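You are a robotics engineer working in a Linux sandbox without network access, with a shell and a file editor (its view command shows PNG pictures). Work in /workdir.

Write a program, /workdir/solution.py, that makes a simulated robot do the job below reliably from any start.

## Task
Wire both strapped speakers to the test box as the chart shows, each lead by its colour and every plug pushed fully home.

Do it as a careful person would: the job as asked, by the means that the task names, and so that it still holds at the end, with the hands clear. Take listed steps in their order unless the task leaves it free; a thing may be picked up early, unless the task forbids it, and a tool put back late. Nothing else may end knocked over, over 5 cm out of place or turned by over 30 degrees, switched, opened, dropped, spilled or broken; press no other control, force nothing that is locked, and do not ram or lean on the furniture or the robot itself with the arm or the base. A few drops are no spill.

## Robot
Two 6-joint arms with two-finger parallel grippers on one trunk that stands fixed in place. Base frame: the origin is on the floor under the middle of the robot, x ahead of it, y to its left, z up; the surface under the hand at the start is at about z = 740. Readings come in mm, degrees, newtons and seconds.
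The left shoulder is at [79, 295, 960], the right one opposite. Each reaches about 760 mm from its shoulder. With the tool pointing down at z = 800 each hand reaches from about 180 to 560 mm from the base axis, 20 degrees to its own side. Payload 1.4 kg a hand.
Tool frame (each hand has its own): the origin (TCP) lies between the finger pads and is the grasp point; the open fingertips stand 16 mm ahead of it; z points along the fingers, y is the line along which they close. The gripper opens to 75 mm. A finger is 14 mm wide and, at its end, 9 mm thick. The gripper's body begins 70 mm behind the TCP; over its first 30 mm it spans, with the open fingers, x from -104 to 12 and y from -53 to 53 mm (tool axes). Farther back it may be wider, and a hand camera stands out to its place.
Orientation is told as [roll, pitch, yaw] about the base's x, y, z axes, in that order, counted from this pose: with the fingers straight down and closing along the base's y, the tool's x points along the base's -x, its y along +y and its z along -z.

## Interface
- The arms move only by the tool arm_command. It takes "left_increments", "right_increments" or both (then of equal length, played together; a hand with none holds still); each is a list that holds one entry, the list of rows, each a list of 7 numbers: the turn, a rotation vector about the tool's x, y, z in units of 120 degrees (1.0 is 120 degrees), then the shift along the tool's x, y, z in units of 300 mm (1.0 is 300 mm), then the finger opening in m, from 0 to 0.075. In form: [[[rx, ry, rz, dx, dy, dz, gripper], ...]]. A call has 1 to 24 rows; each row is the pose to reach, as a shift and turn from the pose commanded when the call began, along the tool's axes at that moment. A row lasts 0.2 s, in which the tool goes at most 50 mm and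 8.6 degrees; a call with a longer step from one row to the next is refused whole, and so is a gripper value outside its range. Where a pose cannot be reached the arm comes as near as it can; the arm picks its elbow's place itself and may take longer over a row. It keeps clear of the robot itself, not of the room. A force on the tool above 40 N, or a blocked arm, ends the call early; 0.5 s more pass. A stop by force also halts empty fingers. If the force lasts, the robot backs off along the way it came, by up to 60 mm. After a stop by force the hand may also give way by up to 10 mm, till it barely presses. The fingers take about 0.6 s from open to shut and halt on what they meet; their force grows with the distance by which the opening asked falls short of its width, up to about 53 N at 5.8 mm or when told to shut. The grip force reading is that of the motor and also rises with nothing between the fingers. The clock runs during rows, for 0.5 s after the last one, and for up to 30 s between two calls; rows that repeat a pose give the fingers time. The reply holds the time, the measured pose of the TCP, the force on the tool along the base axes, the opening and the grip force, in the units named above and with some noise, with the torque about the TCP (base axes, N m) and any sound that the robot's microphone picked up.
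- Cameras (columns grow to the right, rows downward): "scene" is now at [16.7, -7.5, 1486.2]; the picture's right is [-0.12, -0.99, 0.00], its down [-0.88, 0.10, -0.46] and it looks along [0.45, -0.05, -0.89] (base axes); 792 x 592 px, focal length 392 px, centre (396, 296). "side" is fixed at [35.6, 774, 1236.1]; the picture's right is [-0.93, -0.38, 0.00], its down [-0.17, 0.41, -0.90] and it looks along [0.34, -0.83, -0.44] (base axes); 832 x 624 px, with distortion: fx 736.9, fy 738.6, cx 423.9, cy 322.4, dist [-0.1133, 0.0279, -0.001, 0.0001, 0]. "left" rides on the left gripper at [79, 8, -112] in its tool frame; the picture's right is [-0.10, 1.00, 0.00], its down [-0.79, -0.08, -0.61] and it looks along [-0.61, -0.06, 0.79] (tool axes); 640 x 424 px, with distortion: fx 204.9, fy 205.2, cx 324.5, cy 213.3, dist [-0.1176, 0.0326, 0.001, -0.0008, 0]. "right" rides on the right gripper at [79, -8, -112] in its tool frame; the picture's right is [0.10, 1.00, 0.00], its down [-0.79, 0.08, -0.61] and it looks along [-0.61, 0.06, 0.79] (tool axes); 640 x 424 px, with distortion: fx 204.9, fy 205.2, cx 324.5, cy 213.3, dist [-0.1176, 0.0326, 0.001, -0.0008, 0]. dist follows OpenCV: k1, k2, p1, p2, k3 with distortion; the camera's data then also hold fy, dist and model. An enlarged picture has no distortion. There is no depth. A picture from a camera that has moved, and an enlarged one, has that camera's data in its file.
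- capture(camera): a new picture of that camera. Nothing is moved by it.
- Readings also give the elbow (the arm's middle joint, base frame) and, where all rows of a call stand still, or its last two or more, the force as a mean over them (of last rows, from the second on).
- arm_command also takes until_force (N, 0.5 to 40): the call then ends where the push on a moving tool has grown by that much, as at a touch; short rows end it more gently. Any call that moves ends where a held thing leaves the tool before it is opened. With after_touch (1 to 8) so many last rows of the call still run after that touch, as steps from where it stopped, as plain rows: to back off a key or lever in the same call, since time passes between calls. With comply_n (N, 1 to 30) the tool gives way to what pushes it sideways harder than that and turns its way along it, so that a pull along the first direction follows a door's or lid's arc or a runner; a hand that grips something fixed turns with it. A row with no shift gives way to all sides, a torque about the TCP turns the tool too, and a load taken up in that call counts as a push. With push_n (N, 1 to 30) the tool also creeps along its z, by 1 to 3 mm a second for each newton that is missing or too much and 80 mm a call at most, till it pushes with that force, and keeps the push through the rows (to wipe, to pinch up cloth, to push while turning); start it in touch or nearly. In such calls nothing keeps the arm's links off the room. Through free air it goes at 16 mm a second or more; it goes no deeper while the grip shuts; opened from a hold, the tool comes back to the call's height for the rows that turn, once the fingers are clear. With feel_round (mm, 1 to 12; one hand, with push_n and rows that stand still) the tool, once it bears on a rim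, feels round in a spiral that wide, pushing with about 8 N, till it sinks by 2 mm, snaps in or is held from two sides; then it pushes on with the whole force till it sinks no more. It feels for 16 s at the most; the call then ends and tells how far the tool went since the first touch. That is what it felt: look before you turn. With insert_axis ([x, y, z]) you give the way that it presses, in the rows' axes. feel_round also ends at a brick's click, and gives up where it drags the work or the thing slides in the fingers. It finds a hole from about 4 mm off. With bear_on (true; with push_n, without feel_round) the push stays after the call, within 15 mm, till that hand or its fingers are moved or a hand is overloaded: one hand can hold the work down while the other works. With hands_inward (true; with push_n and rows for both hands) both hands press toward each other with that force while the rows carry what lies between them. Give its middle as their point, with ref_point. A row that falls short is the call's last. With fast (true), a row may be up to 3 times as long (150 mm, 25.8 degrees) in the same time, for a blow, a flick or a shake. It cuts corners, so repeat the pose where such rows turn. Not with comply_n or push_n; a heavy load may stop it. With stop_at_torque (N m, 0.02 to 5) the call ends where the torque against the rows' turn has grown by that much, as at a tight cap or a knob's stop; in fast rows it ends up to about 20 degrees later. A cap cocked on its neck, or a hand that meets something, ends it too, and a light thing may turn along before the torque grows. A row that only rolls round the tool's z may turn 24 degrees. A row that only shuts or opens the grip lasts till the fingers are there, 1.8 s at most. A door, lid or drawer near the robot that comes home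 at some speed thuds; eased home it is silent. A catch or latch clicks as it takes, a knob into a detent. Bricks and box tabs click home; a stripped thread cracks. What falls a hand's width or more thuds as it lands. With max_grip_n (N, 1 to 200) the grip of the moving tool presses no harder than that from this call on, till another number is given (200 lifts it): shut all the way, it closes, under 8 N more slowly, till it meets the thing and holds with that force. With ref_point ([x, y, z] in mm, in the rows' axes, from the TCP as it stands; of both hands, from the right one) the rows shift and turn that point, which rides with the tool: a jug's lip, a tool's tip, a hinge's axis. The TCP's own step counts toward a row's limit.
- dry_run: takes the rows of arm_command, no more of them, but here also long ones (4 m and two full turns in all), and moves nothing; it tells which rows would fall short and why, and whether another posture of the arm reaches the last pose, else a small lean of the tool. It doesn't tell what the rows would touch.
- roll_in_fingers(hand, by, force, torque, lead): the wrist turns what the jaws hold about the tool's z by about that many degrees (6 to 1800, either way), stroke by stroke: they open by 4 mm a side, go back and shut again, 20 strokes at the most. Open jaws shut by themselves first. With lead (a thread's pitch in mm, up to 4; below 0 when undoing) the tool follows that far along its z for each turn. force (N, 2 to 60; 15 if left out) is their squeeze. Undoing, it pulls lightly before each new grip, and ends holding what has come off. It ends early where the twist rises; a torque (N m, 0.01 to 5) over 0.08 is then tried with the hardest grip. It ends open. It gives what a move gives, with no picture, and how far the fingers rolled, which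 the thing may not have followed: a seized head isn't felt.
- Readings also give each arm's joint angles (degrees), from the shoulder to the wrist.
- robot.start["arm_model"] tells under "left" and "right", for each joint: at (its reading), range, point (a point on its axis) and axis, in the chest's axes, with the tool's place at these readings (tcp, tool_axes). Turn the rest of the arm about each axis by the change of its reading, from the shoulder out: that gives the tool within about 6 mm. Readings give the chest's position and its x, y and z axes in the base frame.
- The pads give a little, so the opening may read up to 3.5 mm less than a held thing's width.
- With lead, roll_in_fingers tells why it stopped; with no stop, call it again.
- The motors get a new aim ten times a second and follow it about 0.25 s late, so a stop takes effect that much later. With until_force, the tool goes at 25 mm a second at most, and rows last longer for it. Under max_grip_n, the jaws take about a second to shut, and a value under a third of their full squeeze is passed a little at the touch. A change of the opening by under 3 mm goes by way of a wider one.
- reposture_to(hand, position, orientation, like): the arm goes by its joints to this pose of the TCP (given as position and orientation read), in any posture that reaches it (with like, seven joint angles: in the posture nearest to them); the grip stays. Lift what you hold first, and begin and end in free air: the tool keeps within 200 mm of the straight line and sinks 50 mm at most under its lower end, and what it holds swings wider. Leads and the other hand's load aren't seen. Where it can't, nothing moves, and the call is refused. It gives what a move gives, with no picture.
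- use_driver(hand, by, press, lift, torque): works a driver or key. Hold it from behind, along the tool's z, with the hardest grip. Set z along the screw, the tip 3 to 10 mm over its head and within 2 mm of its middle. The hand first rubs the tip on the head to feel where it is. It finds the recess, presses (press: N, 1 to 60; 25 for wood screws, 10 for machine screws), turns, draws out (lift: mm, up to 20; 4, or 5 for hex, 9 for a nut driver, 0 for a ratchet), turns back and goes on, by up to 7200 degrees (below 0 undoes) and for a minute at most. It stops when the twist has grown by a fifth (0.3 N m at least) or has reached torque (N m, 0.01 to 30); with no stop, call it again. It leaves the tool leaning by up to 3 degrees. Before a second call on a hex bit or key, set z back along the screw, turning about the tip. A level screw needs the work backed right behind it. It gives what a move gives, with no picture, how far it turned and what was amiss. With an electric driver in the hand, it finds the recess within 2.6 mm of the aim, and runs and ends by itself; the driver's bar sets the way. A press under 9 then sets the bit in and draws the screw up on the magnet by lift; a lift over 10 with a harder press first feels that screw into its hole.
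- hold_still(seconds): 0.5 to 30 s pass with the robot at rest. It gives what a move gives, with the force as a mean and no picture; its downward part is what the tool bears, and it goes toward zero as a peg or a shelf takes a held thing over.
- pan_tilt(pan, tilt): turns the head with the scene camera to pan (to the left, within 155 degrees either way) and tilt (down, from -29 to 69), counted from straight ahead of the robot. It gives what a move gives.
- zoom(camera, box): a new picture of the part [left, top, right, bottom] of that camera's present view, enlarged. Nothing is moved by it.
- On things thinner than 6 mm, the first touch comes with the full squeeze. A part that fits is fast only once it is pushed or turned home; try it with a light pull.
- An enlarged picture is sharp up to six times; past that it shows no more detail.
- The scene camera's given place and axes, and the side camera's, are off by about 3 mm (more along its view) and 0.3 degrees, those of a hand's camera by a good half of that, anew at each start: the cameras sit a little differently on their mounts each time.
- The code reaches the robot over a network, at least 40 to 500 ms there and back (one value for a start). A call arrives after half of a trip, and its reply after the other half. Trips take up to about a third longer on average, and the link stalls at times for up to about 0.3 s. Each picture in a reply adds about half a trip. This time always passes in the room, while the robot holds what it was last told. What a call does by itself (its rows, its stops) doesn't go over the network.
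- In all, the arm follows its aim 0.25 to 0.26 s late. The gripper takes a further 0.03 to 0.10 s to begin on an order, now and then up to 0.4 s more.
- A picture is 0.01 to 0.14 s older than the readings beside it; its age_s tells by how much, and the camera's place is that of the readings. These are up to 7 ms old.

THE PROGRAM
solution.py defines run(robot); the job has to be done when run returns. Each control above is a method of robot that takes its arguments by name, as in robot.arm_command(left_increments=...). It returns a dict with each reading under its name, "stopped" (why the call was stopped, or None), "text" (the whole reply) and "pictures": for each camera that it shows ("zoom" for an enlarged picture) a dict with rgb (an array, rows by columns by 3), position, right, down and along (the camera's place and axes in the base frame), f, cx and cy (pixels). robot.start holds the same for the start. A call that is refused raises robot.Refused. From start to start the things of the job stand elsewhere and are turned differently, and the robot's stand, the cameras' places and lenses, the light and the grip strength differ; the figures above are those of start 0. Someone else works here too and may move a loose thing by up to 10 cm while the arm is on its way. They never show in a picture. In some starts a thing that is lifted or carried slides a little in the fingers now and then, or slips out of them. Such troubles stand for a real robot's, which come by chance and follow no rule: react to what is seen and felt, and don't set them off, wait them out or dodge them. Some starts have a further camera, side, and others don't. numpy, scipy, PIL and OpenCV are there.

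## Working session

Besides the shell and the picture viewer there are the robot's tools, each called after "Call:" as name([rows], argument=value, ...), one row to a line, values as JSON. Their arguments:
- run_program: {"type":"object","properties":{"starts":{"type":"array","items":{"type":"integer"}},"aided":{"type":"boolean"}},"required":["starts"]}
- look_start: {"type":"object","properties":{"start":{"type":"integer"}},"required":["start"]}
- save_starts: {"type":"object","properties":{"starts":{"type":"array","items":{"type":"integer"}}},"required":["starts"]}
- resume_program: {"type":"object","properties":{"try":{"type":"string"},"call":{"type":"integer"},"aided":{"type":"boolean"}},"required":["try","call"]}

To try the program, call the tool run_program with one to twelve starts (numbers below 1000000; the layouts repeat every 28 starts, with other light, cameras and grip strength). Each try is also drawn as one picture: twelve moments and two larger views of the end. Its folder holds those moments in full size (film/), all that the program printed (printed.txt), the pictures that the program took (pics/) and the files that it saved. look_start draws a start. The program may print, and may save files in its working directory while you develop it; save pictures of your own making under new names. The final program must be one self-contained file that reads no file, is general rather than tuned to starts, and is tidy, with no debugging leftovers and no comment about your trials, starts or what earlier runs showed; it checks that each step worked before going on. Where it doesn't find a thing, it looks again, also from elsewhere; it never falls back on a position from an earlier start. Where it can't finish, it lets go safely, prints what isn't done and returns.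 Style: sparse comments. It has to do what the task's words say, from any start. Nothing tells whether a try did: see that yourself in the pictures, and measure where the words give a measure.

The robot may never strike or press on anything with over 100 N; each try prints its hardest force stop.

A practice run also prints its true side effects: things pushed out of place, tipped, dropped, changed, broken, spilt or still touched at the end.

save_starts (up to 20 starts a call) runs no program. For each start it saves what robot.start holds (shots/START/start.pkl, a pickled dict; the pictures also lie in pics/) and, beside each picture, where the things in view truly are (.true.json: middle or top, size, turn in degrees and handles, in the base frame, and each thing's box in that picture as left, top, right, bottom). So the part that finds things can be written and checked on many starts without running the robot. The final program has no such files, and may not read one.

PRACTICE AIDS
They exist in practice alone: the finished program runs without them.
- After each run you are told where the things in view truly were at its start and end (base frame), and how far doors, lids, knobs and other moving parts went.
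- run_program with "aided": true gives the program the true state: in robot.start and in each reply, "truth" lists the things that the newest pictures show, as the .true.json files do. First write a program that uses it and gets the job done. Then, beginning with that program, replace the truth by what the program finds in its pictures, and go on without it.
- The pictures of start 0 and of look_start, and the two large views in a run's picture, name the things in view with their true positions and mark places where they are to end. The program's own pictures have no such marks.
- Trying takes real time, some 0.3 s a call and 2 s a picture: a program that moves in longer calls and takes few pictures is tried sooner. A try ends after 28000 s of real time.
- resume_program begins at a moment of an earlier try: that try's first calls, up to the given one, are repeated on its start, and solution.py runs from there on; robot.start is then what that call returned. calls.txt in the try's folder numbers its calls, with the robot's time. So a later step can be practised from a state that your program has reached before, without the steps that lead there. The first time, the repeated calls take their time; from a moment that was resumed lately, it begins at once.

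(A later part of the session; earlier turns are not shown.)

```bash
cd /workdir && cat src/c_plug.py src/d_arm.py
```

```text
# ---------------------------------------------------------------- plugs

# Hue, its tolerance and the least saturation of each lead's colour.
COLOURS = {"red": (3, 13, 0.45), "yellow": (46, 9, 0.58), "green": (130, 28, 0.34), "blue": (223, 16, 0.42)}
BODY = np.array([14.0, 7.0, 7.0])
BODY_ROUNDING = 3.0
SLEEVE = [(-14.0, 4.4), (-24.0, 2.8)]
AUDIO_PIN, POWER_PIN = 14.0, 10.0
CHART_DOTS = np.array([0, 0.11, 0.25, 0.35, 0.45, 0.55, 0.65, 0.75, 0.89, 1])
CHART_WIDTH = 350.0


def colour_mask(rgb, colour):
    hue, tolerance, saturation = COLOURS[colour]
    hsv = cv2.cvtColor(np.asarray(rgb, np.float32).reshape(-1, 1, 3), cv2.COLOR_RGB2HSV).reshape(rgb.shape)
    return ((np.abs(wrap(hsv[..., 0] - hue)) < tolerance) & (hsv[..., 1] > saturation)
            & (hsv[..., 1] * hsv[..., 2] > 12))


def read_chart(view, distance):
    """The colour of each wired socket, from the chart's row of ten dots."""
    rgb = cv2.GaussianBlur(view.rgb, (0, 0), 1.0)
    width = CHART_WIDTH * view.f[0] / distance
    dots = []
    for colour in COLOURS:
        depth = cv2.distanceTransform(colour_mask(rgb, colour).astype(np.uint8), cv2.DIST_L2, 5)
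        peaks = (depth == ndimage.maximum_filter(depth, int(width / 15))) & (abs(depth / width - 0.023) < 0.011)
        labels, count = ndimage.label(ndimage.binary_dilation(peaks, iterations=3))
        dots += [(c[1], c[0], colour) for c in ndimage.center_of_mass(peaks, labels, range(1, count + 1))]
    dots.sort()
    places = np.array([dot[:2] for dot in dots])
    for first, last in itertools.combinations(places, 2):
        misses = np.linalg.norm((first + np.outer(CHART_DOTS, last - first))[:, None] - places, axis=2)
        chart = {i: dots[row.argmin()][2] for i, row in enumerate(misses) if row.min() < 0.025 * width}
        if sorted(chart.values()) == sorted(2 * list(COLOURS)) and all(i in chart for i in np.nonzero(DISC_SIGN > 0)[0]):
            return chart
    return None


def lead_masks(view):
    """A mask for each lead; it is closed where another lead crosses it."""
    rgb = cv2.GaussianBlur(view.rgb, (0, 0), 0.6)
    masks = {colour: colour_mask(rgb, colour).astype(np.uint8) for colour in COLOURS}
    size = int(8 * view.f[0] / max(view.pose.p[2] - TABLE_Z, 120)) | 1
    disc = cv2.getStructuringElement(cv2.MORPH_ELLIPSE, (size, size))
    closed = {}
    for colour, mask in masks.items():
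        others = cv2.dilate(sum(masks.values()) - mask, np.ones((3, 3), np.uint8))
        closed[colour] = (mask | others & cv2.morphologyEx(mask, cv2.MORPH_CLOSE, disc)).astype(np.float32)
    return closed


def plug_parts():
    """Surface points of a plug's body and of the sleeve behind it; x runs toward the pin."""
    steps = np.radians(np.arange(0, 91, 15))
    corner = np.array([[np.cos(a), np.sin(a) * np.cos(b), np.sin(a) * np.sin(b)] for a in steps for b in steps])
    corner = BODY - BODY_ROUNDING + BODY_ROUNDING * corner
    body = np.concatenate([corner * signs for signs in itertools.product((1, -1), repeat=3)])
    return body, np.concatenate([np.c_[np.full(20, x), r * circle(20)] for x, r in SLEEVE])


PLUG_PARTS = plug_parts()


def plug_outline(view, pose):
    """Points of the plug that lie on its outline in the view, with the outline's normals."""
    hulls = [ConvexHull(view.project(pose(part))) for part in PLUG_PARTS]
    points, normals = [], []
    for part, hull, other in zip(PLUG_PARTS, hulls, hulls[::-1]):
        loop = np.r_[hull.vertices, hull.vertices[0]]
        run = np.r_[0, np.cumsum(np.linalg.norm(np.diff(hull.points[loop], axis=0), axis=1))]
        at = np.arange(0, run[-1] - 1e-6, hulls[0].area / 120)
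        edge = np.searchsorted(run, at, "right") - 1
        share = ((at - run[edge]) / (run[edge + 1] - run[edge]))[:, None]
        places = part[loop[edge]] * (1 - share) + part[loop[edge + 1]] * share
        along = unit(hull.points[loop[edge + 1]] - hull.points[loop[edge]])
        outside = (view.project(pose(places)) @ other.equations[:, :2].T + other.equations[:, 2]).max(1)
        keep = (outside > hulls[0].area / 100) & (places[:, 0] > SLEEVE[1][0] + 0.5)
        points.append(places[keep])
        normals.append(np.c_[along[:, 1], -along[:, 0]][keep])
    return np.concatenate(points), np.concatenate(normals)


def tint(rgb, colour):
    """How strongly each pixel leans toward a colour: 0 for grey, 1 for the pure hue."""
    pure = cv2.cvtColor(np.float32([[[COLOURS[colour][0], 1, 1]]]), cv2.COLOR_HSV2RGB)[0, 0]
    pure -= pure.mean()
    along = rgb @ pure / (pure @ pure)
    across = np.linalg.norm(rgb - rgb.mean(-1, keepdims=True) - along[..., None] * pure, axis=-1)
    return np.maximum(along - 0.7 * across, 0) / (rgb.max(-1) + 12)


def outline_edges(view, colour, pixels, normals, reach):
    """How far out along each normal the plug's edge lies, and how clear that edge is."""
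    steps = np.arange(-reach - 2, reach + 2.01, 0.5)
    lines = pixels[:, None] + steps[:, None] * normals[:, None]
    side = normals[:, None, ::-1] * [1, -1]
    profile = np.mean([sample(view.rgb, lines + k * side) for k in (-1, 0, 1)], 0)
    tints, logs = tint(profile, colour), np.log(profile + 15)
    inner, outer = tints[:, :-8], tints[:, 8:]
    clear = (np.tanh(np.linalg.norm(logs[:, 6:-2] - logs[:, 2:-6], axis=2) / 0.5)
             * np.clip((inner - outer) / (0.5 * inner + 0.05), 0, 1)
             * np.clip(inner / COLOURS[colour][2] * 4 - 1, 0, 1) * view.inside(lines[:, 8:]))
    best = (clear * np.exp(-0.5 * (steps[4:-4] / reach) ** 2)).argmax(1)
    found = steps[4:-4][best]
    change = np.linalg.norm(np.diff((profile / 255) ** 2.2, axis=1), axis=2) ** 2 + 1e-12
    between = (steps[1:] + steps[:-1]) / 2
    for _ in range(2):
        weight = change * np.exp(-0.5 * ((between - found[:, None]) / 1.3) ** 2)
        found = (weight * between).sum(1) / weight.sum(1)
    return found, clear[np.arange(len(best)), best]


def fit_plug(view, colour, start, prior, spread, reach=4.0):
    """Fit a plug's outline. spread says how far each of its six freedoms may lie from prior.

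    Returns the pose and the share of the outline that was found in place.
    """
    pose = start
    per_mm = view.f[0] / ((pose.p - view.pose.p) @ view.pose.R[:, 2])
    floor = max(0.6, 0.12 * per_mm)
    for span in reach * per_mm * np.array([1, 1, 0.6, 0.4, 0.25, 0.15, 0.1, 0.1]):
        points, normals = plug_outline(view, pose)
        pixels = view.project(pose(points))
        offsets, clear = outline_edges(view, colour, pixels, normals, max(span, 2.0))
        found = clear > 0.08
        if found.sum() < 15:
            return pose, 0.0
        slopes = np.stack([((view.project(pose.nudged(0.05 * e)(points)) - pixels) * normals).sum(1) / 0.05
                           for e in np.eye(6)], 1)[found]
        away = np.r_[(prior.p - pose.p) @ pose.R, turn_vector(pose.R.T @ prior.R)]
        scale = max(span / 3, floor)
        step = np.zeros(6)
        for _ in range(4):
            trust = np.sqrt(clear[found] / (1 + ((offsets[found] - slopes @ step) / scale) ** 2)) / (1.5 * scale)
            step = np.linalg.lstsq(np.r_[slopes * trust[:, None], np.diag(1 / np.array(spread))],
                                   np.r_[offsets[found] * trust, away / spread], rcond=None)[0]
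        pose = pose.nudged(step)
    return pose, np.sum(np.abs(offsets[found] - slopes @ step) < 2.2 * floor) / len(points)


def plug_likeness(view, mask, centres, axes):
    """How like a plug the mask looks at each centre, from 0 to 1."""
    def share(points):
        return sample(mask, view.project(centres[..., None, :] + points @ axes.T)).mean(-1)

    sight = unit((centres.reshape(-1, 3).mean(0) - view.pose.p) @ axes)
    across = np.linalg.svd(sight[None])[2][1:]
    flat = PLUG_PARTS[0] @ across.T
    hull = ConvexHull(flat)
    rays = circle(20) @ np.linalg.cholesky(np.cov(flat.T)).T
    rim = rays * (-hull.equations[:, 2] / np.maximum(rays @ hull.equations[:, :2].T, 1e-9)).min(1)[:, None]
    body = share(np.r_[rim - 1.8 * unit(rim), 0.4 * rim[::4]] @ across)
    around = share((rim + 2.2 * unit(rim)) @ across)
    sleeve = share(np.r_[grid([-16, -19, -22], [-2, 2], 0).reshape(-1, 3), grid([-25, -28, -31], 0, 0)])
    return body ** 2 * (1 - 0.7 * around) * (0.3 + 0.7 * sleeve)


def level_plugs(view, mask, xs, ys, z=TABLE_Z + BODY[2], yaws=range(0, 360, 10)):
    """Likeness and pose of each plug that lies level at height z, the likeliest first."""
    plane = grid(xs, ys, z)
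    pixels = view.project(plane)
    above = ((sample(mask, pixels) > 0.5) & view.inside(pixels)).astype(np.uint8)
    depth = cv2.distanceTransform(np.pad(above, 1), cv2.DIST_L2, 5)[1:-1, 1:-1]
    cores = (depth > 5.0) & (depth >= ndimage.maximum_filter(depth, 9) - 1.0)
    labels, count = ndimage.label(ndimage.binary_dilation(cores, iterations=2))
    plugs = []
    for label in range(1, min(count, 12) + 1):
        centres = plane[ndimage.binary_dilation(labels == label, iterations=2)]
        centres = centres[::1 + len(centres) // 400]
        scores = np.array([plug_likeness(view, mask, centres, frame(yaw)) for yaw in yaws])
        for _ in range(2):
            way, place = np.unravel_index(scores.argmax(), scores.shape)
            if scores[way, place] > 0.5:
                plugs.append((scores[way, place], Pose(centres[place], frame(yaws[way]))))
            scores[:, np.linalg.norm(centres - centres[place], axis=1) < 13] = 0
    kept = []
    for score, pose in sorted(plugs, key=lambda plug: -plug[0]):
        if all(np.linalg.norm(pose.p - other.p) > 13 for _, other in kept):
            kept.append((score, pose))
    return kept


# ---------------------------------------------------------------- arms

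JOINTS = [0, 1, 3, 4, 5, 6]
STICTION = np.array([0.2, 0.6, 0.42, 0.4, 0.35, 0.3])
STIFFNESS = np.array([80.0, 80.0, 80.0, 10.0, 10.0, 10.0]) * 1000
# How far the readings may be off: joint zeros, joint play, the wrist's seat, the base, sag.
ZEROS, PLAY, SEAT, BASE, SAG = slice(0, 6), slice(6, 12), slice(12, 18), slice(18, 21), slice(21, 23)
ERROR_SIZES = np.r_[[0.7, 1.5, 1.2, 1.8, 1.8, 1.8], [0.12, 0.08, 0.08, 0.15, 0.25, 0.25],
                    [2.5] * 3, [0.25] * 3, [5.0] * 3, [0.6, 0.4]]


class Blocked(Exception):
    """A move couldn't be made as planned."""


def tool(yaw, tilt):
    """Axes of a hand that faces yaw, its fingers raised by tilt from straight down."""
    return frame(yaw, tilt) @ TOOL_DOWN


class Chain:
    """Kinematics of one arm."""

    def __init__(self, model, chest):
        self.home = np.array(model["at"])[JOINTS]
        self.limits = np.array(model["range"])[JOINTS].T
        self.points = chest(np.array(model["point"])[JOINTS])
        self.axes = unit(np.array(model["axis"], float)[JOINTS]) @ chest.R.T
        self.tip = chest * Pose(model["tcp"], Rotation.from_matrix(np.array(model["tool_axes"]).T).as_matrix())

    def links(self, q):
        pose, points, axes = Pose(), [], []
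        for point, axis, angle in zip(self.points, self.axes, q - self.home):
            points.append(pose(point))
            axes.append(pose.R @ axis)
            swing = turn(axis * angle)
            pose = pose * Pose(point - swing @ point, swing)
        return pose * self.tip, np.array(points), np.array(axes)

    def forward(self, q, errors=None):
        pose, points, axes = self.links(q)
        if errors is not None:
            bent = q + errors[ZEROS] + errors[PLAY]
            bent[1:3] += errors[SAG] * (np.cross(UP, points[5] - points[1:3]) * axes[1:3]).sum(1) / 300
            pose = self.links(bent)[0].nudged(errors[SEAT]).shifted(errors[BASE])
        return pose, np.r_[np.cross(axes, pose.p - points).T, 200 * axes.T]

    def solve(self, target, q, errors=None, margin=0.0):
        """Joint angles for a pose, and by how many mm they miss it."""
        for _ in range(40):
            pose, slopes = self.forward(q, errors)
            miss = np.r_[target.p - pose.p, 200 * np.radians(turn_vector(target.R @ pose.R.T))]
            step = np.degrees(np.linalg.solve(slopes.T @ slopes + 30 * np.eye(6), slopes.T @ miss))
            before = q
            q = np.clip(q + step * 25 / max(25, np.abs(step).max()),
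                        self.limits[0] + margin, self.limits[1] - margin)
            if np.abs(q - before).max() < 0.003:
                break
        return q, np.linalg.norm(miss)


class Arm:
    """One arm, moved in true poses: what its camera sees corrects its readings."""

    def __init__(self, robot, side):
        self.robot, self.side = robot, side
        self.sign = 1 if side == "left" else -1
        start = robot.start
        self.chain = Chain(start["arm_model"][side], Pose(start["chest position"], np.array(start["chest axes"]).T))
        self.errors, self.doubt = np.zeros(len(ERROR_SIZES)), np.diag(ERROR_SIZES ** 2)
        self.heard = ""
        self.read(start)
        self.aim, self.q_seen, self.opening = self.reading, self.q, min(self.width, 75.0)
        self.lens = View(start["pictures"][side]) if side in start["pictures"] else self.picture()
        self.mount = self.reading.inverse() * self.lens.pose

    def read(self, reply):
        turned = Rotation.from_euler("xyz", reply[self.side + "_orientation"], degrees=True).as_matrix()
        self.reading = Pose(reply[self.side + "_position"], turned @ TOOL_DOWN)
        self.angles = [float(angle) for angle in reply[self.side + "_joint angles"]]
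        self.q = self.chain.solve(self.reading, np.array(self.angles)[JOINTS])[0]
        self.width = reply[self.side + "_width"]
        self.heard += reply.get("heard", "")

    @property
    def pose(self):
        return self.chain.forward(self.q, self.errors)[0]

    def reaches(self, *poses, elbow=15.0):
        """Whether the joints allow these poses, with the elbow bent by that much at least."""
        q = self.chain.home
        for pose in poses:
            q, miss = self.chain.solve(pose, q, self.errors, margin=3.0)
            if miss > 1.0 or not elbow < q[2] < 168:
                return False
        return True

    def can_go(self, *poses):
        """Whether the robot lets the arm pass through these poses from where it is."""
        q, aims = self.q, []
        for pose in poses:
            q = self.chain.solve(pose, q, self.errors)[0]
            aims.append(self.chain.forward(q)[0])
        return "fall short" not in self.robot.dry_run(**self.rows(aims))["text"]

    def rows(self, aims):
        steps = [self.aim.inverse() * aim for aim in aims]
        rows = [[*map(float, turn_vector(s.R) / 120), *map(float, s.p / 300), self.opening / 1000] for s in steps]
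        return {self.side + "_increments": [rows]}

    def command(self, aims, **options):
        """Send the tool through these commanded poses in one call. Returns why it stopped, if it did."""
        reply = self.robot.arm_command(**self.rows(aims), **options)
        self.read(reply)
        trouble = reply["stopped"] or ("out of reach" if "out of reach" in reply["text"] else None)
        self.aim = self.reading if trouble else aims[-1]
        note_move(self, reply, options)  #dev
        return trouble

    def relax(self, shift=(0, 0, 0)):
        """Take all load off the joints and make the commanded pose known again."""
        target = self.reading.shifted(shift)
        orientation = Rotation.from_matrix(target.R @ TOOL_DOWN).as_euler("xyz", degrees=True)
        reply = self.robot.reposture_to(hand=self.side, position=target.p.tolist(),
                                        orientation=orientation.tolist(), like=self.angles)
        self.read(reply)
        self.aim = self.reading if reply["stopped"] else target
        note_move(self, reply, 'relax')  #dev

    def go(self, *targets, pace=30.0):
        """Move in straight lines, pace mm a row, leading each joint by its friction."""
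        pose, q, aims = self.pose, self.q, [self.aim]
        lead = self.chain.solve(self.aim, q)[0] - q
        for target in targets:
            distance, angle = pose.gap(target)
            count = int(max(distance / pace, angle / 5.5)) + 1
            for k in range(1, count + 1):
                before = q
                q, miss = self.chain.solve(pose.toward(target, k / count), q, self.errors)
                lead = np.clip(lead + 4 * (q - before), np.minimum(-STICTION, lead), np.maximum(STICTION, lead))
                last, aim = aims[-1], self.chain.forward(q + lead)[0]
                parts = int(max(np.divide(last.gap(aim), (48.0, 8.3)))) + 1
                aims += [last.toward(aim, (i + 1) / parts) for i in range(parts)]
            pose = target
        for first in range(1, len(aims), 24):
            trouble = self.command(aims[first:first + 24])
            if trouble:
                raise Blocked(f"the {self.side} arm was stopped: {trouble}")

    def bracing(self, point, force):
        """How far each soft joint must be led to bear a force at point without giving way."""
        pose, slopes = self.chain.forward(self.q, self.errors)
        return np.degrees(np.r_[force, np.cross(point - pose.p, force) / 200] @ slopes / STIFFNESS)

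    def press(self, target, point, force):
        """Step toward target and add a light force at point."""
        step = self.chain.solve(target, self.q, self.errors)[0] - self.q + self.bracing(point, force)
        q = self.chain.solve(self.aim, self.q)[0]
        parts = int(np.abs(step).max() / 1.5) + 1
        return self.command([self.chain.forward(q + step * (k + 1) / parts)[0] for k in range(parts)])

    def push(self, point, axis, force, added):
        """Creep along axis till the push is force; the joints are braced for what is added."""
        q, step = self.chain.solve(self.aim, self.q)[0], self.bracing(point, axis * added)
        axis = self.reading.R @ self.pose.R.T @ axis
        aims = [self.chain.forward(q + step * min(1, k / 5))[0] for k in range(1, 17)]
        aims = [aim.shifted(axis * ((self.aim.p - aim.p) @ axis)) for aim in aims]
        return self.command(aims, push_n=force, insert_axis=(axis @ self.aim.R).tolist())

    def settle(self, target, within=0.7, tries=3):
        for _ in range(tries):
            distance, angle = self.pose.gap(target)
            if distance < within and angle < within:
                break
            self.go(target)

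    def grip(self, opening):
        self.opening = opening
        self.command([self.aim] * 3)

    @property
    def holds_plug(self):
        return self.opening == 0 and 10.0 < self.width < 14.8

    def picture(self, box=None):
        if box is None:
            return View(self.robot.capture(camera=self.side)["pictures"][self.side])
        return View(self.robot.zoom(camera=self.side, box=box)["pictures"]["zoom"])

    def look(self, point=None, times=1.0):
        """A picture from the hand, enlarged about a point if one is given, with its true pose."""
        self.lens.pose = self.pose * self.mount
        view = self.picture(None if point is None else self.lens.box_at(point, times))
        view.pose = self.pose * self.mount
        return view

    def learn(self, view, points, pixels, noise):
        """Update the arm's errors from known points seen in its newest picture (a Kalman step)."""
        keep = np.ones(len(self.errors))
        keep[PLAY] = np.exp(-np.abs(self.q - self.q_seen) / 3)
        expected = self.errors * keep
        doubt = self.doubt * np.outer(keep, keep) + np.diag((1 - keep ** 2) * ERROR_SIZES ** 2)
        root = np.linalg.cholesky(doubt)

        def misses(step):
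            view.pose = self.chain.forward(self.q, expected + root @ step)[0] * self.mount
            miss = (view.project(points) - pixels) / np.reshape(noise, (-1, 1))
            return np.r_[(miss / (1 + (miss ** 2).sum(1, keepdims=True) / 9) ** 0.25).ravel(), step]

        fit = least_squares(misses, np.zeros(len(expected)), method="lm", max_nfev=600)
        self.errors, self.q_seen = expected + root @ fit.x, self.q
        self.doubt = root @ np.linalg.inv(fit.jac.T @ fit.jac) @ root.T
        view.pose = self.pose * self.mount
        note("learn", len(points), "cost %.1f" % (2 * fit.cost), "step %.1f" % (fit.x @ fit.x), np.abs(view.project(points) - pixels).max().round(2), self.errors.round(1))  #dev
```

```bash
cd /workdir && cat src/e_grip.py; sed -n 1,260p src/f_task.py
```

```text
# ---------------------------------------------------------------- grips and free room

FINGER = np.array([[7, 16], [-7, 16], [-32, 6], [-51, -12], [-75, -50], [-98, -53], [-98, -70], [12, -70]], float)
PAD = np.array([0.0, 0.0, 12.0])
PLATE_X = 138.0


def loop_points(corners, step=4.0):
    corners = np.asarray(corners, float)
    return np.concatenate([np.linspace(a, b, int(np.linalg.norm(b - a) / step) + 1, endpoint=False)
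                           for a, b in zip(corners, np.roll(corners, -1, 0))])


@functools.lru_cache(None)
def hand_points(opening):
    """Points on the edges of the fingers, the gripper's body, its camera and the wrist."""
    def slices(edge, ys):
        return [np.c_[edge[:, 0], y + 0 * edge[:, 0], edge[:, 1]] for y in ys]

    finger = loop_points(FINGER)
    thickness = np.interp(finger[:, 1], [-50, 16], [15.5, 9])
    return np.concatenate(
        slices(finger, [sign * (opening / 2 + k * thickness) for sign in (1, -1) for k in (0, 0.5, 1)])
        + slices(loop_points([[12, -70], [-104, -70], [-104, -100], [12, -100]], 8), np.linspace(-52, 52, 11))
        + slices([79, -112] + 16 * circle(12), np.linspace(-21, 21, 5))
        + slices(loop_points([[35, -100], [-35, -100], [-35, -200], [35, -200]], 15), (-35, 0, 35)))


@dataclass(frozen=True)
class Grip:
    """How the open hand stands to a lying plug before it shuts."""
    tilt: float = 46.0
    roll: float = 0.0
    swing: float = 0.0
    opening: float = 34.0
    aside: float = 0.0
    ahead: float = -9.0

    def pose(self):
        axes = frame(self.swing, 0, self.roll) @ tool(0, self.tilt)
        place = np.array([self.ahead, self.aside, 0]) - axes @ PAD
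        place[2] = 1.2 - BODY[2] - (hand_points(self.opening) @ axes[2]).min()
        return Pose(place, axes)

    @property
    def held(self):
        """The plug's pose in the hand once the fingers have drawn it straight."""
        return replace(self, swing=180 * round(self.swing / 180), aside=0).pose.inverse()

    @property
    def fits_socket(self):
        """Only a level hand, far back on the plug, stays off the device's front."""
        return replace(self, opening=Grip.opening) == Grip()

    @property
    def cost(self):
        return (0.6 * (not self.fits_socket) + (46 - self.tilt) / 150 + abs(self.roll) / 14 + abs(self.aside) / 15
                + min(abs(self.swing) / 30, 1.2) + 0.2 * (self.opening < 30) + abs(self.ahead + 3) / 40)


def all_grips():
    spans = [(34, 0), (25, 0), (50, 9), (50, -9), (75, 24), (75, -24)]
    grips = [Grip(tilt, roll, swing, opening, aside, ahead)
             for tilt, roll, swing, (opening, aside), ahead
             in itertools.product((46, 23, 0), (0, 9, -9, 17, -17), (0, 20, -20, 180), spans, (-9, -2, 7))
             if (opening + 9) * np.sin(np.radians(abs(roll))) < 10]
    return sorted(grips, key=lambda grip: grip.cost)


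GRIPS = all_grips()


class Ground:
    """A map of the table: how high things stand on it and where cords lie."""
    XS, YS = np.arange(100.0, 760.0, 2), np.arange(-640.0, 640.0, 2)

    def __init__(self, bench, seated, plugs, masks):
        plane = grid(self.XS, self.YS, TABLE_Z + 2)
        x, y, _ = np.moveaxis(bench.pose.inverse()(plane), -1, 0)
        heights = 160.0 * (plane[..., 0] < PLATE_X)
        along = bench.along
        for left, right, top in ((along[0] + 45, along[1] - 45, 92), (155, -155, 98), (along[8] + 55, along[9] - 55, 102)):
            heights[(x > 0) & (y < left) & (y > right)] = top
        for index in seated:
            arch = np.interp(-x, [42, 110], [55, 0]) * (np.abs(y - along[index]) < 8)
            heights = np.maximum(heights, arch)
        self.cords, self.plugs = np.zeros((2, *heights.shape), np.float32)
        for view, mask in masks:
            pixels = view.project(plane)
            self.cords = np.maximum(self.cords, sample(mask, pixels) * view.inside(pixels) * (heights < 30))
        for plug in plugs:
            self.plugs[np.all(np.abs(plug.inverse()(plane)) < BODY + 2, -1)] = 2 * BODY[2]
        self.tight = np.maximum(ndimage.maximum_filter(heights, 3), self.plugs).astype(np.float32)
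        self.roomy = np.maximum(ndimage.maximum_filter(heights * 1.04, 7), self.plugs).astype(np.float32)

    def at(self, layer, points):
        return sample(layer, (points[..., 1::-1] - [self.YS[0], self.XS[0]]) / 2)

    def clears(self, layer, pose, opening):
        points = pose(hand_points(opening))
        return np.all(points[:, 2] - TABLE_Z >= self.at(layer, points))

    def clutter(self, plugs, grip):
        """Area of cord, in square centimetres, that the fingers would sweep beside each plug."""
        span = np.arange(-grip.opening / 2 - 10, grip.opening / 2 + 10.1, 2) + grip.aside
        patch = grid(np.arange(-10, 10.1, 2) + grip.ahead, span[np.abs(span) > 11], 0).reshape(-1, 3)
        return 0.04 * self.at(self.cords, np.array([plug(patch) for plug in plugs])).sum(-1)


# ---------------------------------------------------------------- the job

CARRY_Z = 838.0
MAX_ROUNDS = 36


def raised(pose, height):
    return pose.shifted(UP * height)


def at_height(pose, z):
    return raised(pose, z - pose.p[2])


def pin_length(index):
    return POWER_PIN if SOCKETS[index].endswith(("V", "DC IN")) else AUDIO_PIN


@dataclass
class Plan:
    """Pick a plug up and bring it to a socket, or else to a handier spot on the table."""
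    colour: str
    plug: Pose
    arm: Arm
    grip: Grip
    socket: int = None
    spot: Pose = None


class Wiring:
    def __init__(self, robot):
        self.robot = robot
        self.arms = [Arm(robot, "left"), Arm(robot, "right")]
        self.chart, self.home, self.setbacks = {}, set(), []
        self.relayed, self.held, self.pushed = None, Grip().held, []

    # ------------------------------------------------------------ looking

    def scene(self, box=None):
        if box is None:
            return View(self.robot.capture(camera="scene")["pictures"]["scene"])
        return View(self.robot.zoom(camera="scene", box=box)["pictures"]["zoom"])

    def find_things(self):
        """Find the sockets and read the chart, turning the head if the first look fails."""
        for pan, tilt in ((0, 60), (0, 54), (10, 58), (-10, 58)):
            self.robot.pan_tilt(pan=pan, tilt=tilt)
            self.head = self.scene()
            bench = find_bench(self.scene(self.head.box_around([[350, 470, 740], [350, -470, 740], [700, 0, 800]])))
            if bench:
                places = [bench.pose([0, y, 0]) for y in (0, 250, -270)]
                bench = refine_bench(bench, [self.scene(self.head.box_at(p, 2000 / self.head.f[0])) for p in places])
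            if bench:
                self.bench, middle = bench, bench.pose([230, 0, 90])
                view = self.scene(self.head.box_at(middle, 1050 / self.head.f[0]))
                self.chart = read_chart(view, (middle - view.pose.p) @ view.pose.R[:, 2]) or {}
                note('bench', pstr(bench.pose), bench.along, self.chart)  #dev
            if self.chart:
                return
        raise Blocked("the sockets or the chart weren't found")

    def seated_pose(self, index, gap=0.0):
        return self.bench.pose * Pose([-BODY[0] - gap, self.bench.along[index], 0])

    def survey(self, views):
        """Note which plugs stick in their sockets, which lie loose, and what is in the way."""
        masks = [lead_masks(view) for view in views]
        self.seated = set()
        for (index, colour), (view, mask) in itertools.product(self.chart.items(), zip(views, masks)):
            centres = np.array([self.seated_pose(index, gap).p + UP * dz for gap in range(-2, 12) for dz in (0, -2)])
            likeness = plug_likeness(view, mask[colour], centres, self.bench.pose.R).max()
            if view.inside(view.project(centres), 15).all() and likeness > 0.4:
                self.seated.add(index)
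        self.home &= self.seated
        self.loose = {}
        xs, ys = np.arange(140.0, self.bench.pose.p[0] - 5), np.arange(-560.0, 560.0)
        for colour in COLOURS:
            wanted, self.loose[colour] = len(self.free_sockets(colour)), []
            found = [(score, plug, view) for view, mask in zip(views, masks) if wanted
                     for score, plug in level_plugs(view, mask[colour], xs, ys)]
            for _, plug, view in sorted(found, key=lambda entry: -entry[0]):
                if len(self.loose[colour]) < wanted and all(plug.gap(other)[0] > 14 for other in self.loose[colour]):
                    self.loose[colour].append(fit_plug(view, colour, plug, plug, [3, 3, 0.1, 0.1, 0.1, 15], 2.5)[0])
        self.ground = Ground(self.bench, self.seated, sum(self.loose.values(), []),
                             [(view, np.max(list(mask.values()), 0)) for view, mask in zip(views, masks)])
        note('SURVEY seated', sorted(self.seated), 'home', sorted(self.home), ' '.join('%s(%.0f,%.0f|%.0f)' % (c[0], *p.p[:2], heading(p.R[:, 0])) for c in self.loose for p in self.loose[c]))  #dev

    def table_views(self):
        face, middle = self.bench.pose.p[:2]
        return [self.scene(self.head.box_around([[180, middle + y, 740] for y in ys] + [[face + 20, middle, 800]]))
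                for ys in ((500, -30), (30, -500))]

    def hidden_views(self):
        """Pictures from the hands of the strip that the robot's own base hides from the head."""
        views = []
        for arm in self.arms:
            for y in (110, 330):
                arm.go(Pose([300, arm.sign * y, 950], tool(0, -8)), pace=40)
                views.append(arm.look([220, arm.sign * y, TABLE_Z], 2))
            self.park(arm)
        return views

    def sight(self, arm, reach):
        """Correct the arm's idea of its pose by the sockets that its camera sees."""
        view = arm.look()
        matches = match_sockets(view, self.bench, reach)
        note('sockets', [int(i) for i, _, _ in matches])  #dev
        if matches:
            arm.learn(view, self.bench.sockets()[[m[0] for m in matches]], np.array([m[1] for m in matches]), 0.35)
        return len(matches)

    def calibrate(self, arm):
        arm.opening, seen = 0.0, 0
        for x, y, z, yaw, tilt in ((-130, 170, 110, 0, 30), (-120, 60, 60, -50, 30), (-70, 90, 50, 0, 40),
                                   (-70, 230, 50, -10, 40)):
            pose = self.bench.pose * Pose([x, arm.sign * y, z], tool(arm.sign * yaw, tilt))
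            if arm.reaches(pose) and arm.can_go(pose):
                arm.go(pose)
                seen += self.sight(arm, 30)
        self.park(arm)
        if seen < 5:
            raise Blocked(f"the {arm.side} hand's camera doesn't find the sockets")

    def gap(self, index):
        """How far a seated plug stands off its socket, as the head sees it."""
        view = self.scene(self.head.box_at(self.bench.socket(index), 6))
        flush = self.seated_pose(index)
        fits = [fit_plug(view, self.chart[index], self.seated_pose(index, gap), flush, [8, 1, 0.3, 3, 1.5, 3], 2)
                for gap in (0, 4, 8)]
        pose, share = max(fits, key=lambda fit: fit[1])
        note('GAP', index, pstr(flush.inverse() * pose), round(share, 2))  #dev
        return -flush.inverse()(pose.p)[0]

    # ------------------------------------------------------------ planning

    def free_sockets(self, colour):
        return [index for index in self.chart if self.chart[index] == colour and index not in self.seated]

    def servers(self, index):
        """The arms that can push a plug into this socket, the nearer one first."""
        poses = [self.seated_pose(index, gap) * Grip().pose for gap in (55, -3)]
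        arms = sorted(self.arms, key=lambda arm: -arm.sign * poses[0].p[1])
        return [arm for arm in arms if arm.reaches(*poses, elbow=30) and arm.can_go(raised(poses[0], 40), *poses)]

    def way_down(self, pose):
        over = at_height(pose, 920)
        return [over.shifted([max(300 - over.p[0], 0), 0, 0]), raised(pose, 100)]

    def can_pick(self, arm, plug, grip):
        pose = plug * grip.pose
        return arm.reaches(raised(pose, 100), pose) and arm.can_go(*self.way_down(pose), raised(pose, 30), pose)

    def ways_to_grip(self, plug):
        """The arms and grips that have room at a plug, best first; those that failed there come later."""
        ground, ways = self.ground, []
        failed = [grip for place, grip in self.setbacks if place.gap(plug)[0] < 6]
        for grip in GRIPS:
            pose = plug * grip.pose
            if ground.clears(ground.tight, pose, grip.opening):
                cost = grip.cost + 2.0 * ground.clutter([plug], grip)[0] + 0.7 * failed.count(grip)
                cost += 0.8 * (not ground.clears(ground.roomy, pose, grip.opening))
                yaw = wrap(heading(plug.R[:, 0]) + grip.swing)
                ways += [(cost + max(arm.sign * yaw - 20, 0) / 100, arm, grip) for arm in self.arms]
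        return sorted(ways, key=lambda way: way[0])

    def find_spot(self, arm, held, start, takers):
        """A free place where arm can lay a plug down and, if it may be, a taker can pick it up."""
        face = self.bench.pose.p[0]
        spots = [Pose([x, y, TABLE_Z + BODY[2]], frame(yaw)) for x in np.arange(face - 85, max(face - 200, 290), -15)
                 for y in range(-260, 261, 15) for yaw in range(-60, 61, 20)]
        around = grid(np.arange(-30, 35, 3), np.arange(-30, 31, 3), 0).reshape(-1, 3)
        costs = np.array([0.09 * self.ground.at(self.ground.cords, spot(around)).sum() / 2 + start.gap(spot)[0] / 250
                          + abs(heading(spot.R[:, 0])) / 150 + (spot.p[0] > face - 110) * 0.2 for spot in spots])
        costs += 2.0 * self.ground.clutter(spots, Grip())
        fallback = None
        for spot in (spots[k] for k in np.argsort(costs)[:1500]):
            down, up = spot * held.inverse(), [spot * Pose(R=frame(yaw)) * Grip().pose for yaw in (0, 15, -15)]
            if not all(self.ground.clears(self.ground.roomy, pose, 34) for pose in (down, *up)):
                continue
            takes = [taker for taker in takers if taker.reaches(*up, elbow=25)]
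            if (takes or not fallback) and arm.reaches(at_height(down, CARRY_Z), down):
                if arm.can_go(at_height(down, CARRY_Z), down):
                    if not takers or any(self.can_pick(taker, spot, Grip()) for taker in takes):
                        return spot
                    fallback = fallback or spot
        return fallback

    def plan_for(self, colour, plug):
        # The socket that the lead's other plug couldn't go straight to comes first.
        others = [other for other in self.loose[colour] if other is not plug]
        sockets = sorted(self.free_sockets(colour), key=lambda index: (
            any(arm.reaches(other * Grip().pose) for other in others for arm in self.served[index]),
            np.linalg.norm(self.bench.socket(index) - plug.p)))
        for cost, arm, grip in self.ways_to_grip(plug)[:300]:
            if not self.can_pick(arm, plug, grip):
                continue
            note('  way', round(cost, 2), grip, arm.side)  #dev
            for index in sockets if grip.fits_socket else []:
                for server in self.served[index]:
                    if server is arm or self.can_pick(server, plug, grip):
                        return Plan(colour, plug, server, grip, socket=index)
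            spot = self.find_spot(arm, grip.held, plug, self.served[sockets[0]])
            if spot:
                return Plan(colour, plug, arm, grip, spot=spot)
        return None

    def choose(self):
        """The next plan: plugs near the devices first, since seated plugs would bar the way to them."""
        queue = []
        for colour, plugs in self.loose.items():
            for plug in plugs:
                rank = self.bench.pose.p[0] - plug.p[0]
                if self.relayed and self.relayed.colour == colour and self.relayed.spot.gap(plug)[0] < 25:
                    rank = min(rank, 70)
                rank += 150 * self.ground.clutter([plug], Grip())[0]
                rank += 60 * (not self.ground.clears(self.ground.plugs, plug * Grip().pose, Grip.opening))
                rank += 60 * sum(place.gap(plug)[0] < 6 for place, _ in self.setbacks)
                queue.append((rank, colour, plug))
        for _, colour, plug in sorted(queue, key=lambda entry: entry[0]):
            plan = self.plan_for(colour, plug)
            if plan:
                return plan
        return None

    # ------------------------------------------------------------ handling

    def park(self, arm):
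        pose = arm.pose
        arm.go(at_height(pose, max(pose.p[2], 900)).shifted([max(280 - pose.p[0], 0), 0, 0]),
               Pose([260, arm.sign * 450, 1020], tool(0, 0)), pace=40)

    def relocate(self, arm, colour, plug, times, reach):
        """Find a plug again with the hand's camera, near where it should be."""
        view, yaw = arm.look(plug.p, times), heading(plug.R[:, 0])
        span = np.arange(-reach - 12.0, reach + 12.0)
        found = level_plugs(view, lead_masks(view)[colour], plug.p[0] + span, plug.p[1] + span, plug.p[2],
                            yaw + np.arange(-30, 31, 10))
        for start in [pose for _, pose in found] + [plug]:
            pose, share = fit_plug(view, colour, start, start, [8, 8, 4, 3, 3, 15], 2.5)
            note('plug', pstr(plug.inverse() * pose), round(share, 2), [round(s, 2) for s, _ in found])  #dev
            if share > 0.55 and pose.gap(plug)[0] < reach + 6:
                return Pose(pose.p, frame(heading(pose.R[:, 0])))
        raise Blocked(f"the {colour} plug isn't where it was")

    def take_hold(self, arm, colour, plug, grip):
        """Lower the hand to a plug and shut it. Returns the plug's pose in the hand."""
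        arm.opening = grip.opening
        arm.go(*self.way_down(plug * grip.pose))
        plug = self.relocate(arm, colour, plug, 2.5, 16)
        arm.go(raised(plug * grip.pose, 30))
        plug = self.relocate(arm, colour, plug, 4, 8)
        arm.settle(raised(plug * grip.pose, 15), 1.0)
        arm.go(plug * grip.pose, pace=10)
        for tries_left in (2, 1, 0):
            pose, share = fit_plug(arm.look(plug.p, 5), colour, plug, plug, [1.5, 3, 2, 3, 3, 4], 3)
            if share > 0.5:
                plug = Pose(pose.p, frame(heading(pose.R[:, 0])))
            miss = (arm.pose * grip.pose.inverse()).inverse()(plug.p)
            note('plug low', pstr((arm.pose * grip.pose.inverse()).inverse() * pose), round(share, 2))  #dev
            if not tries_left or np.all(np.abs(miss) < [1.3, 2.0, 1.3]):
```

```bash
cd /workdir && sed -n 261,700p src/f_task.py; cat src/y_run.py src/z_dev.py; cat build.py sumlog.py pics.py dv.py
```

```text
                break
            arm.go(plug * grip.pose, pace=10)
        arm.grip(0.0)
        if not arm.holds_plug:
            raise Blocked(f"the fingers shut to {arm.width} mm, not on the {colour} plug")
        return grip.held * Pose(miss * [1, 0, 1])

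    def lift(self, arm):
        pose = arm.pose
        clear = np.clip(pose.p[0], 250, self.bench.pose.p[0] - 85) - pose.p[0]
        arm.go(raised(pose, 25), at_height(pose, CARRY_Z - 15).shifted([clear, 0, 0]), pace=20)

    def put_down(self, arm, held, spot):
        pose = spot * held.inverse()
        lowest = min(pose(hand_points(14.0))[:, 2].min() - 2.5, spot.p[2] - BODY[2] - 1.0)
        pose = raised(pose, TABLE_Z - lowest)
        arm.go(at_height(pose, CARRY_Z - 15), raised(pose, 15))
        arm.go(pose, pace=6)
        arm.grip(28.0)
        arm.go(raised(pose, 25), raised(pose, 80))

    def check_hold(self, arm, colour, held):
        """Look at the plug in the fingers. Returns its pose there, as it may have slid."""
        expected = arm.pose * held
        view = arm.look(expected.p, 4.5)
        pose, share = fit_plug(view, colour, expected, expected, [0.6, 1, 1, 0.7, 1, 0.7], 2)
        note('held', pstr(Grip().held.inverse() * arm.pose.inverse() * pose), round(share, 2))  #dev
        if share < 0.55 or pose.gap(expected)[0] > 1.8:
            starts = [expected.nudged([0, 0, z, 0, pitch, 0]) for z in (0, -4, 4, -8) for pitch in (0, -12, 12)]
            fits = [fit_plug(view, colour, start, expected, [5, 1, 6, 1, 12, 1], 3) for start in starts]
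            pose, share = max(fits, key=lambda fit: fit[1] - fit[0].gap(expected)[1] / 200)
            note('SLID', pstr(Grip().held.inverse() * arm.pose.inverse() * pose), round(share, 2))  #dev
        held = arm.pose.inverse() * pose
        fingers = held.inverse()(hand_points(14.0))
        if share < 0.45 or held.gap(Grip().held)[1] > 12 or fingers[fingers[:, 2] < 55, 0].max() > BODY[0] + 3:
            raise Blocked(f"the {colour} plug has shifted in the fingers")
        return held

    def plug_in(self, arm, colour, held, index):
        """Bring a held plug's pin into its socket and push it home."""
        socket, length = Pose(self.bench.socket(index), self.bench.pose.R), BODY[0] + pin_length(index)

        def hand(depth, y=0.0, z=0.0):
            return socket * Pose([depth - length, y, z]) * held.inverse()

        def tip():
            return socket.inverse()((arm.pose * held)([length, 0, 0]))

        arm.go(at_height(hand(-40), CARRY_Z), hand(-40))
        self.sight(arm, 20)
        for attempt, offset in enumerate([(0, 0), (0, 0), (0, 2), (0, -2), (2, 0), (-2, 0)]):
            if attempt < 2:
                arm.go(hand(-34, 0, -10))
                self.sight(arm, 10)
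                disc = fit_disc(arm.look(socket.p, 5), socket.p, socket.R, DISC_SIGN[index], least=0.4)
                note('disc', disc and (disc[0] - socket.p, disc[1]))  #dev
                if disc:
                    socket = Pose(disc[0], socket.R)
                arm.go(hand(-20, *offset), pace=8)
            arm.go(hand(-12, *offset), pace=4)
            self.sight(arm, 10)
            held = self.check_hold(arm, colour, held)
            for depth in (-7, -3, -3, -3):
                if tip()[0] < -5 or np.linalg.norm(tip()[1:] - offset) > 0.9:
                    arm.go(hand(depth, *offset), pace=2)
            for depth in (-0.5, 2, 4):
                arm.go(hand(depth, *offset), pace=2)
                note('tip', tip())  #dev
            if self.push_home(arm, held, socket, index):
                return
            arm.go(hand(-12, *tip()[1:]), pace=4)
        raise Blocked(f"the {colour} plug doesn't enter {SOCKETS[index]}")

    def push_home(self, arm, held, socket, index):
        """Push harder by steps till the plug snaps in, and let go. False if the pin isn't in the hole."""
        axis, pin = socket.R[:, 0], pin_length(index)

        def tip():
            return (arm.pose * held)([BODY[0] + pin, 0, 0])

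        def depth():
            return (tip() - socket.p) @ axis

        arm.heard, braced, entered = "", 0.0, True
        for force in (2.5, 5, 7.5, 8, 11, 14, 16):
            if force < 8:
                level = Pose(tip() - axis * (BODY[0] + pin), socket.R) * held.inverse()
                stopped = arm.press(level, tip(), axis * (force - braced))
            else:
                stopped = arm.push(tip(), axis, force, force - braced)
            braced = 0.0 if stopped else force
            note('push', force, socket.inverse()(tip()), arm.heard)  #dev
            entered = "snap" in arm.heard or depth() > {7.5: 3.5, 8: 6.5, 11: 8.0}.get(force, -np.inf)
            if "snap" in arm.heard or not entered or (stopped and force >= 8):
                break
        arm.relax(-axis * 0.25 * braced)
        if entered:
            if "snap" in arm.heard:
                self.home.add(index)
            self.let_go(arm)
        return entered

    def let_go(self, arm):
        arm.grip(26.0)
        pose, back = arm.pose, -self.bench.pose.R[:, 0]
        arm.go(pose.shifted(15 * back + 25 * UP), pose.shifted(40 * back + 70 * UP))

    def push_again(self, index, gap):
        """Take a plug that sticks out of its socket by its back and push it home."""
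        arm, socket = self.served[index][0], Pose(self.bench.socket(index), self.bench.pose.R)
        held = self.take_hold(arm, self.chart[index], self.seated_pose(index, gap), Grip(tilt=54, opening=26))
        if not self.push_home(arm, held, socket, index):
            self.let_go(arm)

    def carry_out(self, plan):
        self.held = self.take_hold(plan.arm, plan.colour, plan.plug, plan.grip)
        self.lift(plan.arm)
        if plan.spot:
            self.put_down(plan.arm, self.held, plan.spot)
            self.relayed = plan
        else:
            self.plug_in(plan.arm, plan.colour, self.held, plan.socket)

    def recover(self, arm):
        """After trouble: lay down what the hand still carries, open it and lift it."""
        arm.relax()
        pose = arm.pose
        if arm.opening == 0 and arm.width > 3 and pose.p[2] > TABLE_Z + 35:
            near = max(pose.p[0] - self.bench.pose.p[0] + 85, 0)
            arm.go(pose.shifted([-near, 0, 0]), pace=10)
            spot = self.find_spot(arm, self.held, arm.pose * self.held, [arm])
            if spot:
                self.put_down(arm, self.held, spot)
        arm.grip(max(arm.opening, 30.0))
        arm.go(at_height(arm.pose, max(arm.pose.p[2], 860)))

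    # ------------------------------------------------------------ the whole job

    def next_step(self):
        """Look at the table and do the next thing. False when there is nothing more to do."""
        views = self.table_views()
        self.survey(views)
        for index in sorted(self.seated - self.home):
            gap = self.gap(index)
            if gap < 1.0 and index in self.pushed:
                self.home.add(index)
            elif self.pushed.count(index) < 3:
                self.pushed.append(index)
                self.push_again(index, max(gap, 0))
                return True
        if self.seated == set(self.chart):
            proud = {index for index in self.home if self.gap(index) > 2.0 and index not in self.pushed}
            self.home -= proud
            return bool(proud)
        plan = self.choose()
        if not plan:
            self.survey(views + self.hidden_views())
            plan = self.choose()
        if not plan:
            return False
        note('PLAN', plan.colour, pstr(plan.plug), plan.arm.side, plan.grip, plan.socket, plan.spot and pstr(plan.spot))  #dev
        self.setbacks.append((plan.plug, plan.grip))
        self.carry_out(plan)
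        return True

    def do(self):
        for arm in self.arms:
            self.park(arm)
        self.find_things()
        for arm in self.arms:
            self.calibrate(arm)
        self.served = {index: self.servers(index) for index in self.chart}
        note('served', {i: [a.side for a in v] for i, v in self.served.items()})  #dev
        for _ in range(MAX_ROUNDS):
            try:
                if not self.next_step():
                    return
            except Blocked as trouble:
                print("Trying again:", trouble)
                note('TROUBLE', trouble)  #dev
                for arm in self.away():
                    self.recover(arm)
            for arm in self.away():
                self.park(arm)

    def away(self):
        return [arm for arm in self.arms if arm.pose.p[2] < 990 or arm.sign * arm.pose.p[1] < 420]


def run(robot):
    job = Wiring(robot)
    try:
        job.do()
    except (Blocked, robot.Refused) as trouble:
        print("Giving up:", trouble)
        note('GIVE UP', trouble)  #dev
    missing = [f"{colour} in {SOCKETS[index]}" for index, colour in job.chart.items() if index not in job.home]
    print("All eight plugs are home." if job.chart and not missing else f"Not done: {', '.join(missing) or 'all'}")


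# ---- dev only
import pickle, os, sys, time, traceback
np.set_printoptions(precision=2, suppress=True, linewidth=250)
_LOG = open('log.txt', 'w') if os.path.exists('.link') else sys.stdout
_REC = None
def note(*a):
    print('[%d p%d]' % (len(_REC.log), _REC.pics) if _REC else '', *a, file=_LOG, flush=True)
def pstr(P):
    return '%s ypr%s' % (P.p.round(1), (Rotation.from_matrix(P.R).as_euler('ZYX', degrees=True) * [1, -1, 1]).round(1))
def note_move(arm, reply, options):
    lag = arm.chain.solve(arm.aim, arm.q)[0] - arm.q
    _REC.moves.append((len(_REC.log), arm.side, arm.q, lag, reply[arm.side + '_ft_force'], reply[arm.side + '_ft_torque'], arm.chain.forward(arm.q)[1]))
    P = arm.pose
    extra = [l for l in reply['text'].split('\n') if not l.startswith(('left_', 'right_', 'chest', 'time_s', 'head ', 'truth', 'stop')) and 'joints allow' not in l]
    note('  mv', arm.side[0], pstr(Pose(P.p, P.R @ TOOL_DOWN)), 'lag', lag, 'F', reply[arm.side + '_ft_force'], 'w', arm.width, reply['stopped'] or '', options or '', ' | '.join(extra)[:400])
def _strip(o):
    o = dict(o)
    o['pictures'] = {k: {a: b for a, b in p.items() if a != 'rgb'} for k, p in o.get('pictures', {}).items()}
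    return o
class Recorder:
    def __init__(s, robot):
        s.r = robot; s.start = robot.start; s.Refused = robot.Refused; s.log = []; s.pics = 0; s.moves = []; s.last = robot.start
    def __getattr__(s, name):
        def f(**k):
            try:
                o = getattr(s.r, name)(**k)
            except s.Refused as e:
                s.log.append((name, k, str(e))); note('REFUSED', name, e); raise
            s.log.append((name, k, _strip(o))); s.pics += len(o.get('pictures', {})); s.last = o
            return o
        return f
_run = run
def run(robot):
    global _REC
    _REC = Recorder(robot); t = time.time(); c = time.process_time()
    try:
        globals().get('experiment', _run)(_REC)
    except Exception:
        note(traceback.format_exc()); print('CRASH', traceback.format_exc()[-300:])
    finally:
        note('END real %.0f cpu %.0f sim %s' % (time.time() - t, time.process_time() - c, _REC.last.get('time_s')))
        if os.path.exists('.link'): pickle.dump((_strip(robot.start), _REC.log, _REC.moves), open('rec.pkl', 'wb'))
import sys,glob
mode=sys.argv[1]
t=''.join(open(f).read() for f in sorted(glob.glob('/workdir/src/[a-y]_*.py')))
if mode=='final':
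    t=''.join(l for l in t.splitlines(True) if not l.rstrip().endswith('#dev')).rstrip()+'\n'
else:
    t+=open('/workdir/src/z_dev.py').read()
    if mode!='dev': t+=open(f'/workdir/exp/{mode}.py').read()
compile(t,'s','exec')
open('/workdir/solution.py','w').write(t); print(len(t.splitlines()),'lines')
import sys,glob,re
pat=sys.argv[1]; keys=sys.argv[2].split(',') if len(sys.argv)>2 else ['PLAN','TROUBLE','GAP','SLID','END','GIVE','Traceback','Error','REFUSED']
for d in sorted(glob.glob('/workdir/runs/'+pat+'*')):
    print('==',d)
    for l in open(d+'/log.txt'):
        if any(k in l for k in keys):
            l=l.rstrip().replace('Grip(tilt=46, roll=0, swing=0, opening=34, aside=0, ahead=-9)','plain')
            l=re.sub(r'Grip\(tilt=(\S+), roll=(\S+), swing=(\S+), opening=(\S+), aside=(\S+), ahead=(\S+)\)',r'<t\1 r\2 s\3 o\4 a\5 x\6>',l)
            l=re.sub(r' +',' ',l).replace('[ ','[').replace(' ]',']').replace('. ',' ').replace('.]',']')
            if 'PLAN' in l: l=re.sub(r' 747\] ypr\[(\S+) \S+ \S+\]',r'|\1]',l).replace(' None','')
            print(l[:int(sys.argv[3]) if len(sys.argv)>3 else 150])
# pics.py RUN|- "indices (1-based, as p in log)" cols w
from mont import *
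import glob,os
if os.path.exists("viz/a.png"): os.remove("viz/a.png")
run=sys.argv[1]
run=sorted(glob.glob('runs/*'))[-1] if run=='-' else glob.glob('runs/'+run+'*')[0]
F=[f for f in sorted(glob.glob(run+'/pics/*.png'),key=lambda f:int(os.path.basename(f).split('_')[0])) if not os.path.basename(f).startswith('000')]
sel=eval(sys.argv[2]); cols=int(sys.argv[3]); w=int(sys.argv[4])
cv2.imwrite('viz/a.png',mont([lab(cv2.imread(F[i-1 if i>0 else i]),f'p{i}') for i in sel],cols,w))
import glob as _g
for _f in sorted(_g.glob('/workdir/src/[a-y]_*.py')): exec(compile(open(_f).read(),_f,'exec'))
import pickle,glob,time,sys,os,json
from mont import mont,lab,plot
np.set_printoptions(precision=2,suppress=True,linewidth=200)
def drawplug(v,pose,colour=None,size=300):
    pts,n=plug_outline(v,pose); px=v.project(pose(pts)); c=px.mean(0); r=np.abs(px-c).max()*1.4; k=size/2/r
    im=cv2.warpAffine(v.rgb[:,:,::-1].astype(np.uint8),np.array([[k,0,size/2-k*c[0]],[0,k,size/2-k*c[1]]]),(size,size),flags=cv2.INTER_CUBIC)
    for q in (px-c)*k+size/2: cv2.circle(im,tuple(int(round(a*16)) for a in q),12,(255,255,255),-1,cv2.LINE_AA,4)
    return im
if os.path.exists('viz/a.png'): os.remove('viz/a.png')
def rundir(run): return sorted(glob.glob('runs/*'))[-1] if run=='-' else sorted(glob.glob('runs/'+run+'*'))[0]
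def picfiles(d): return [f for f in sorted(glob.glob(d+'/pics/*.png'),key=lambda f:int(os.path.basename(f).split('_')[0])) if not os.path.basename(f).startswith('000')]
def getpic(f):
    j=json.load(open(f[:-4]+'.json')); j['rgb']=cv2.imread(f)[:,:,::-1].copy(); return j
def view_of(run,i): return View(getpic(picfiles(rundir(run))[i-1]))
```

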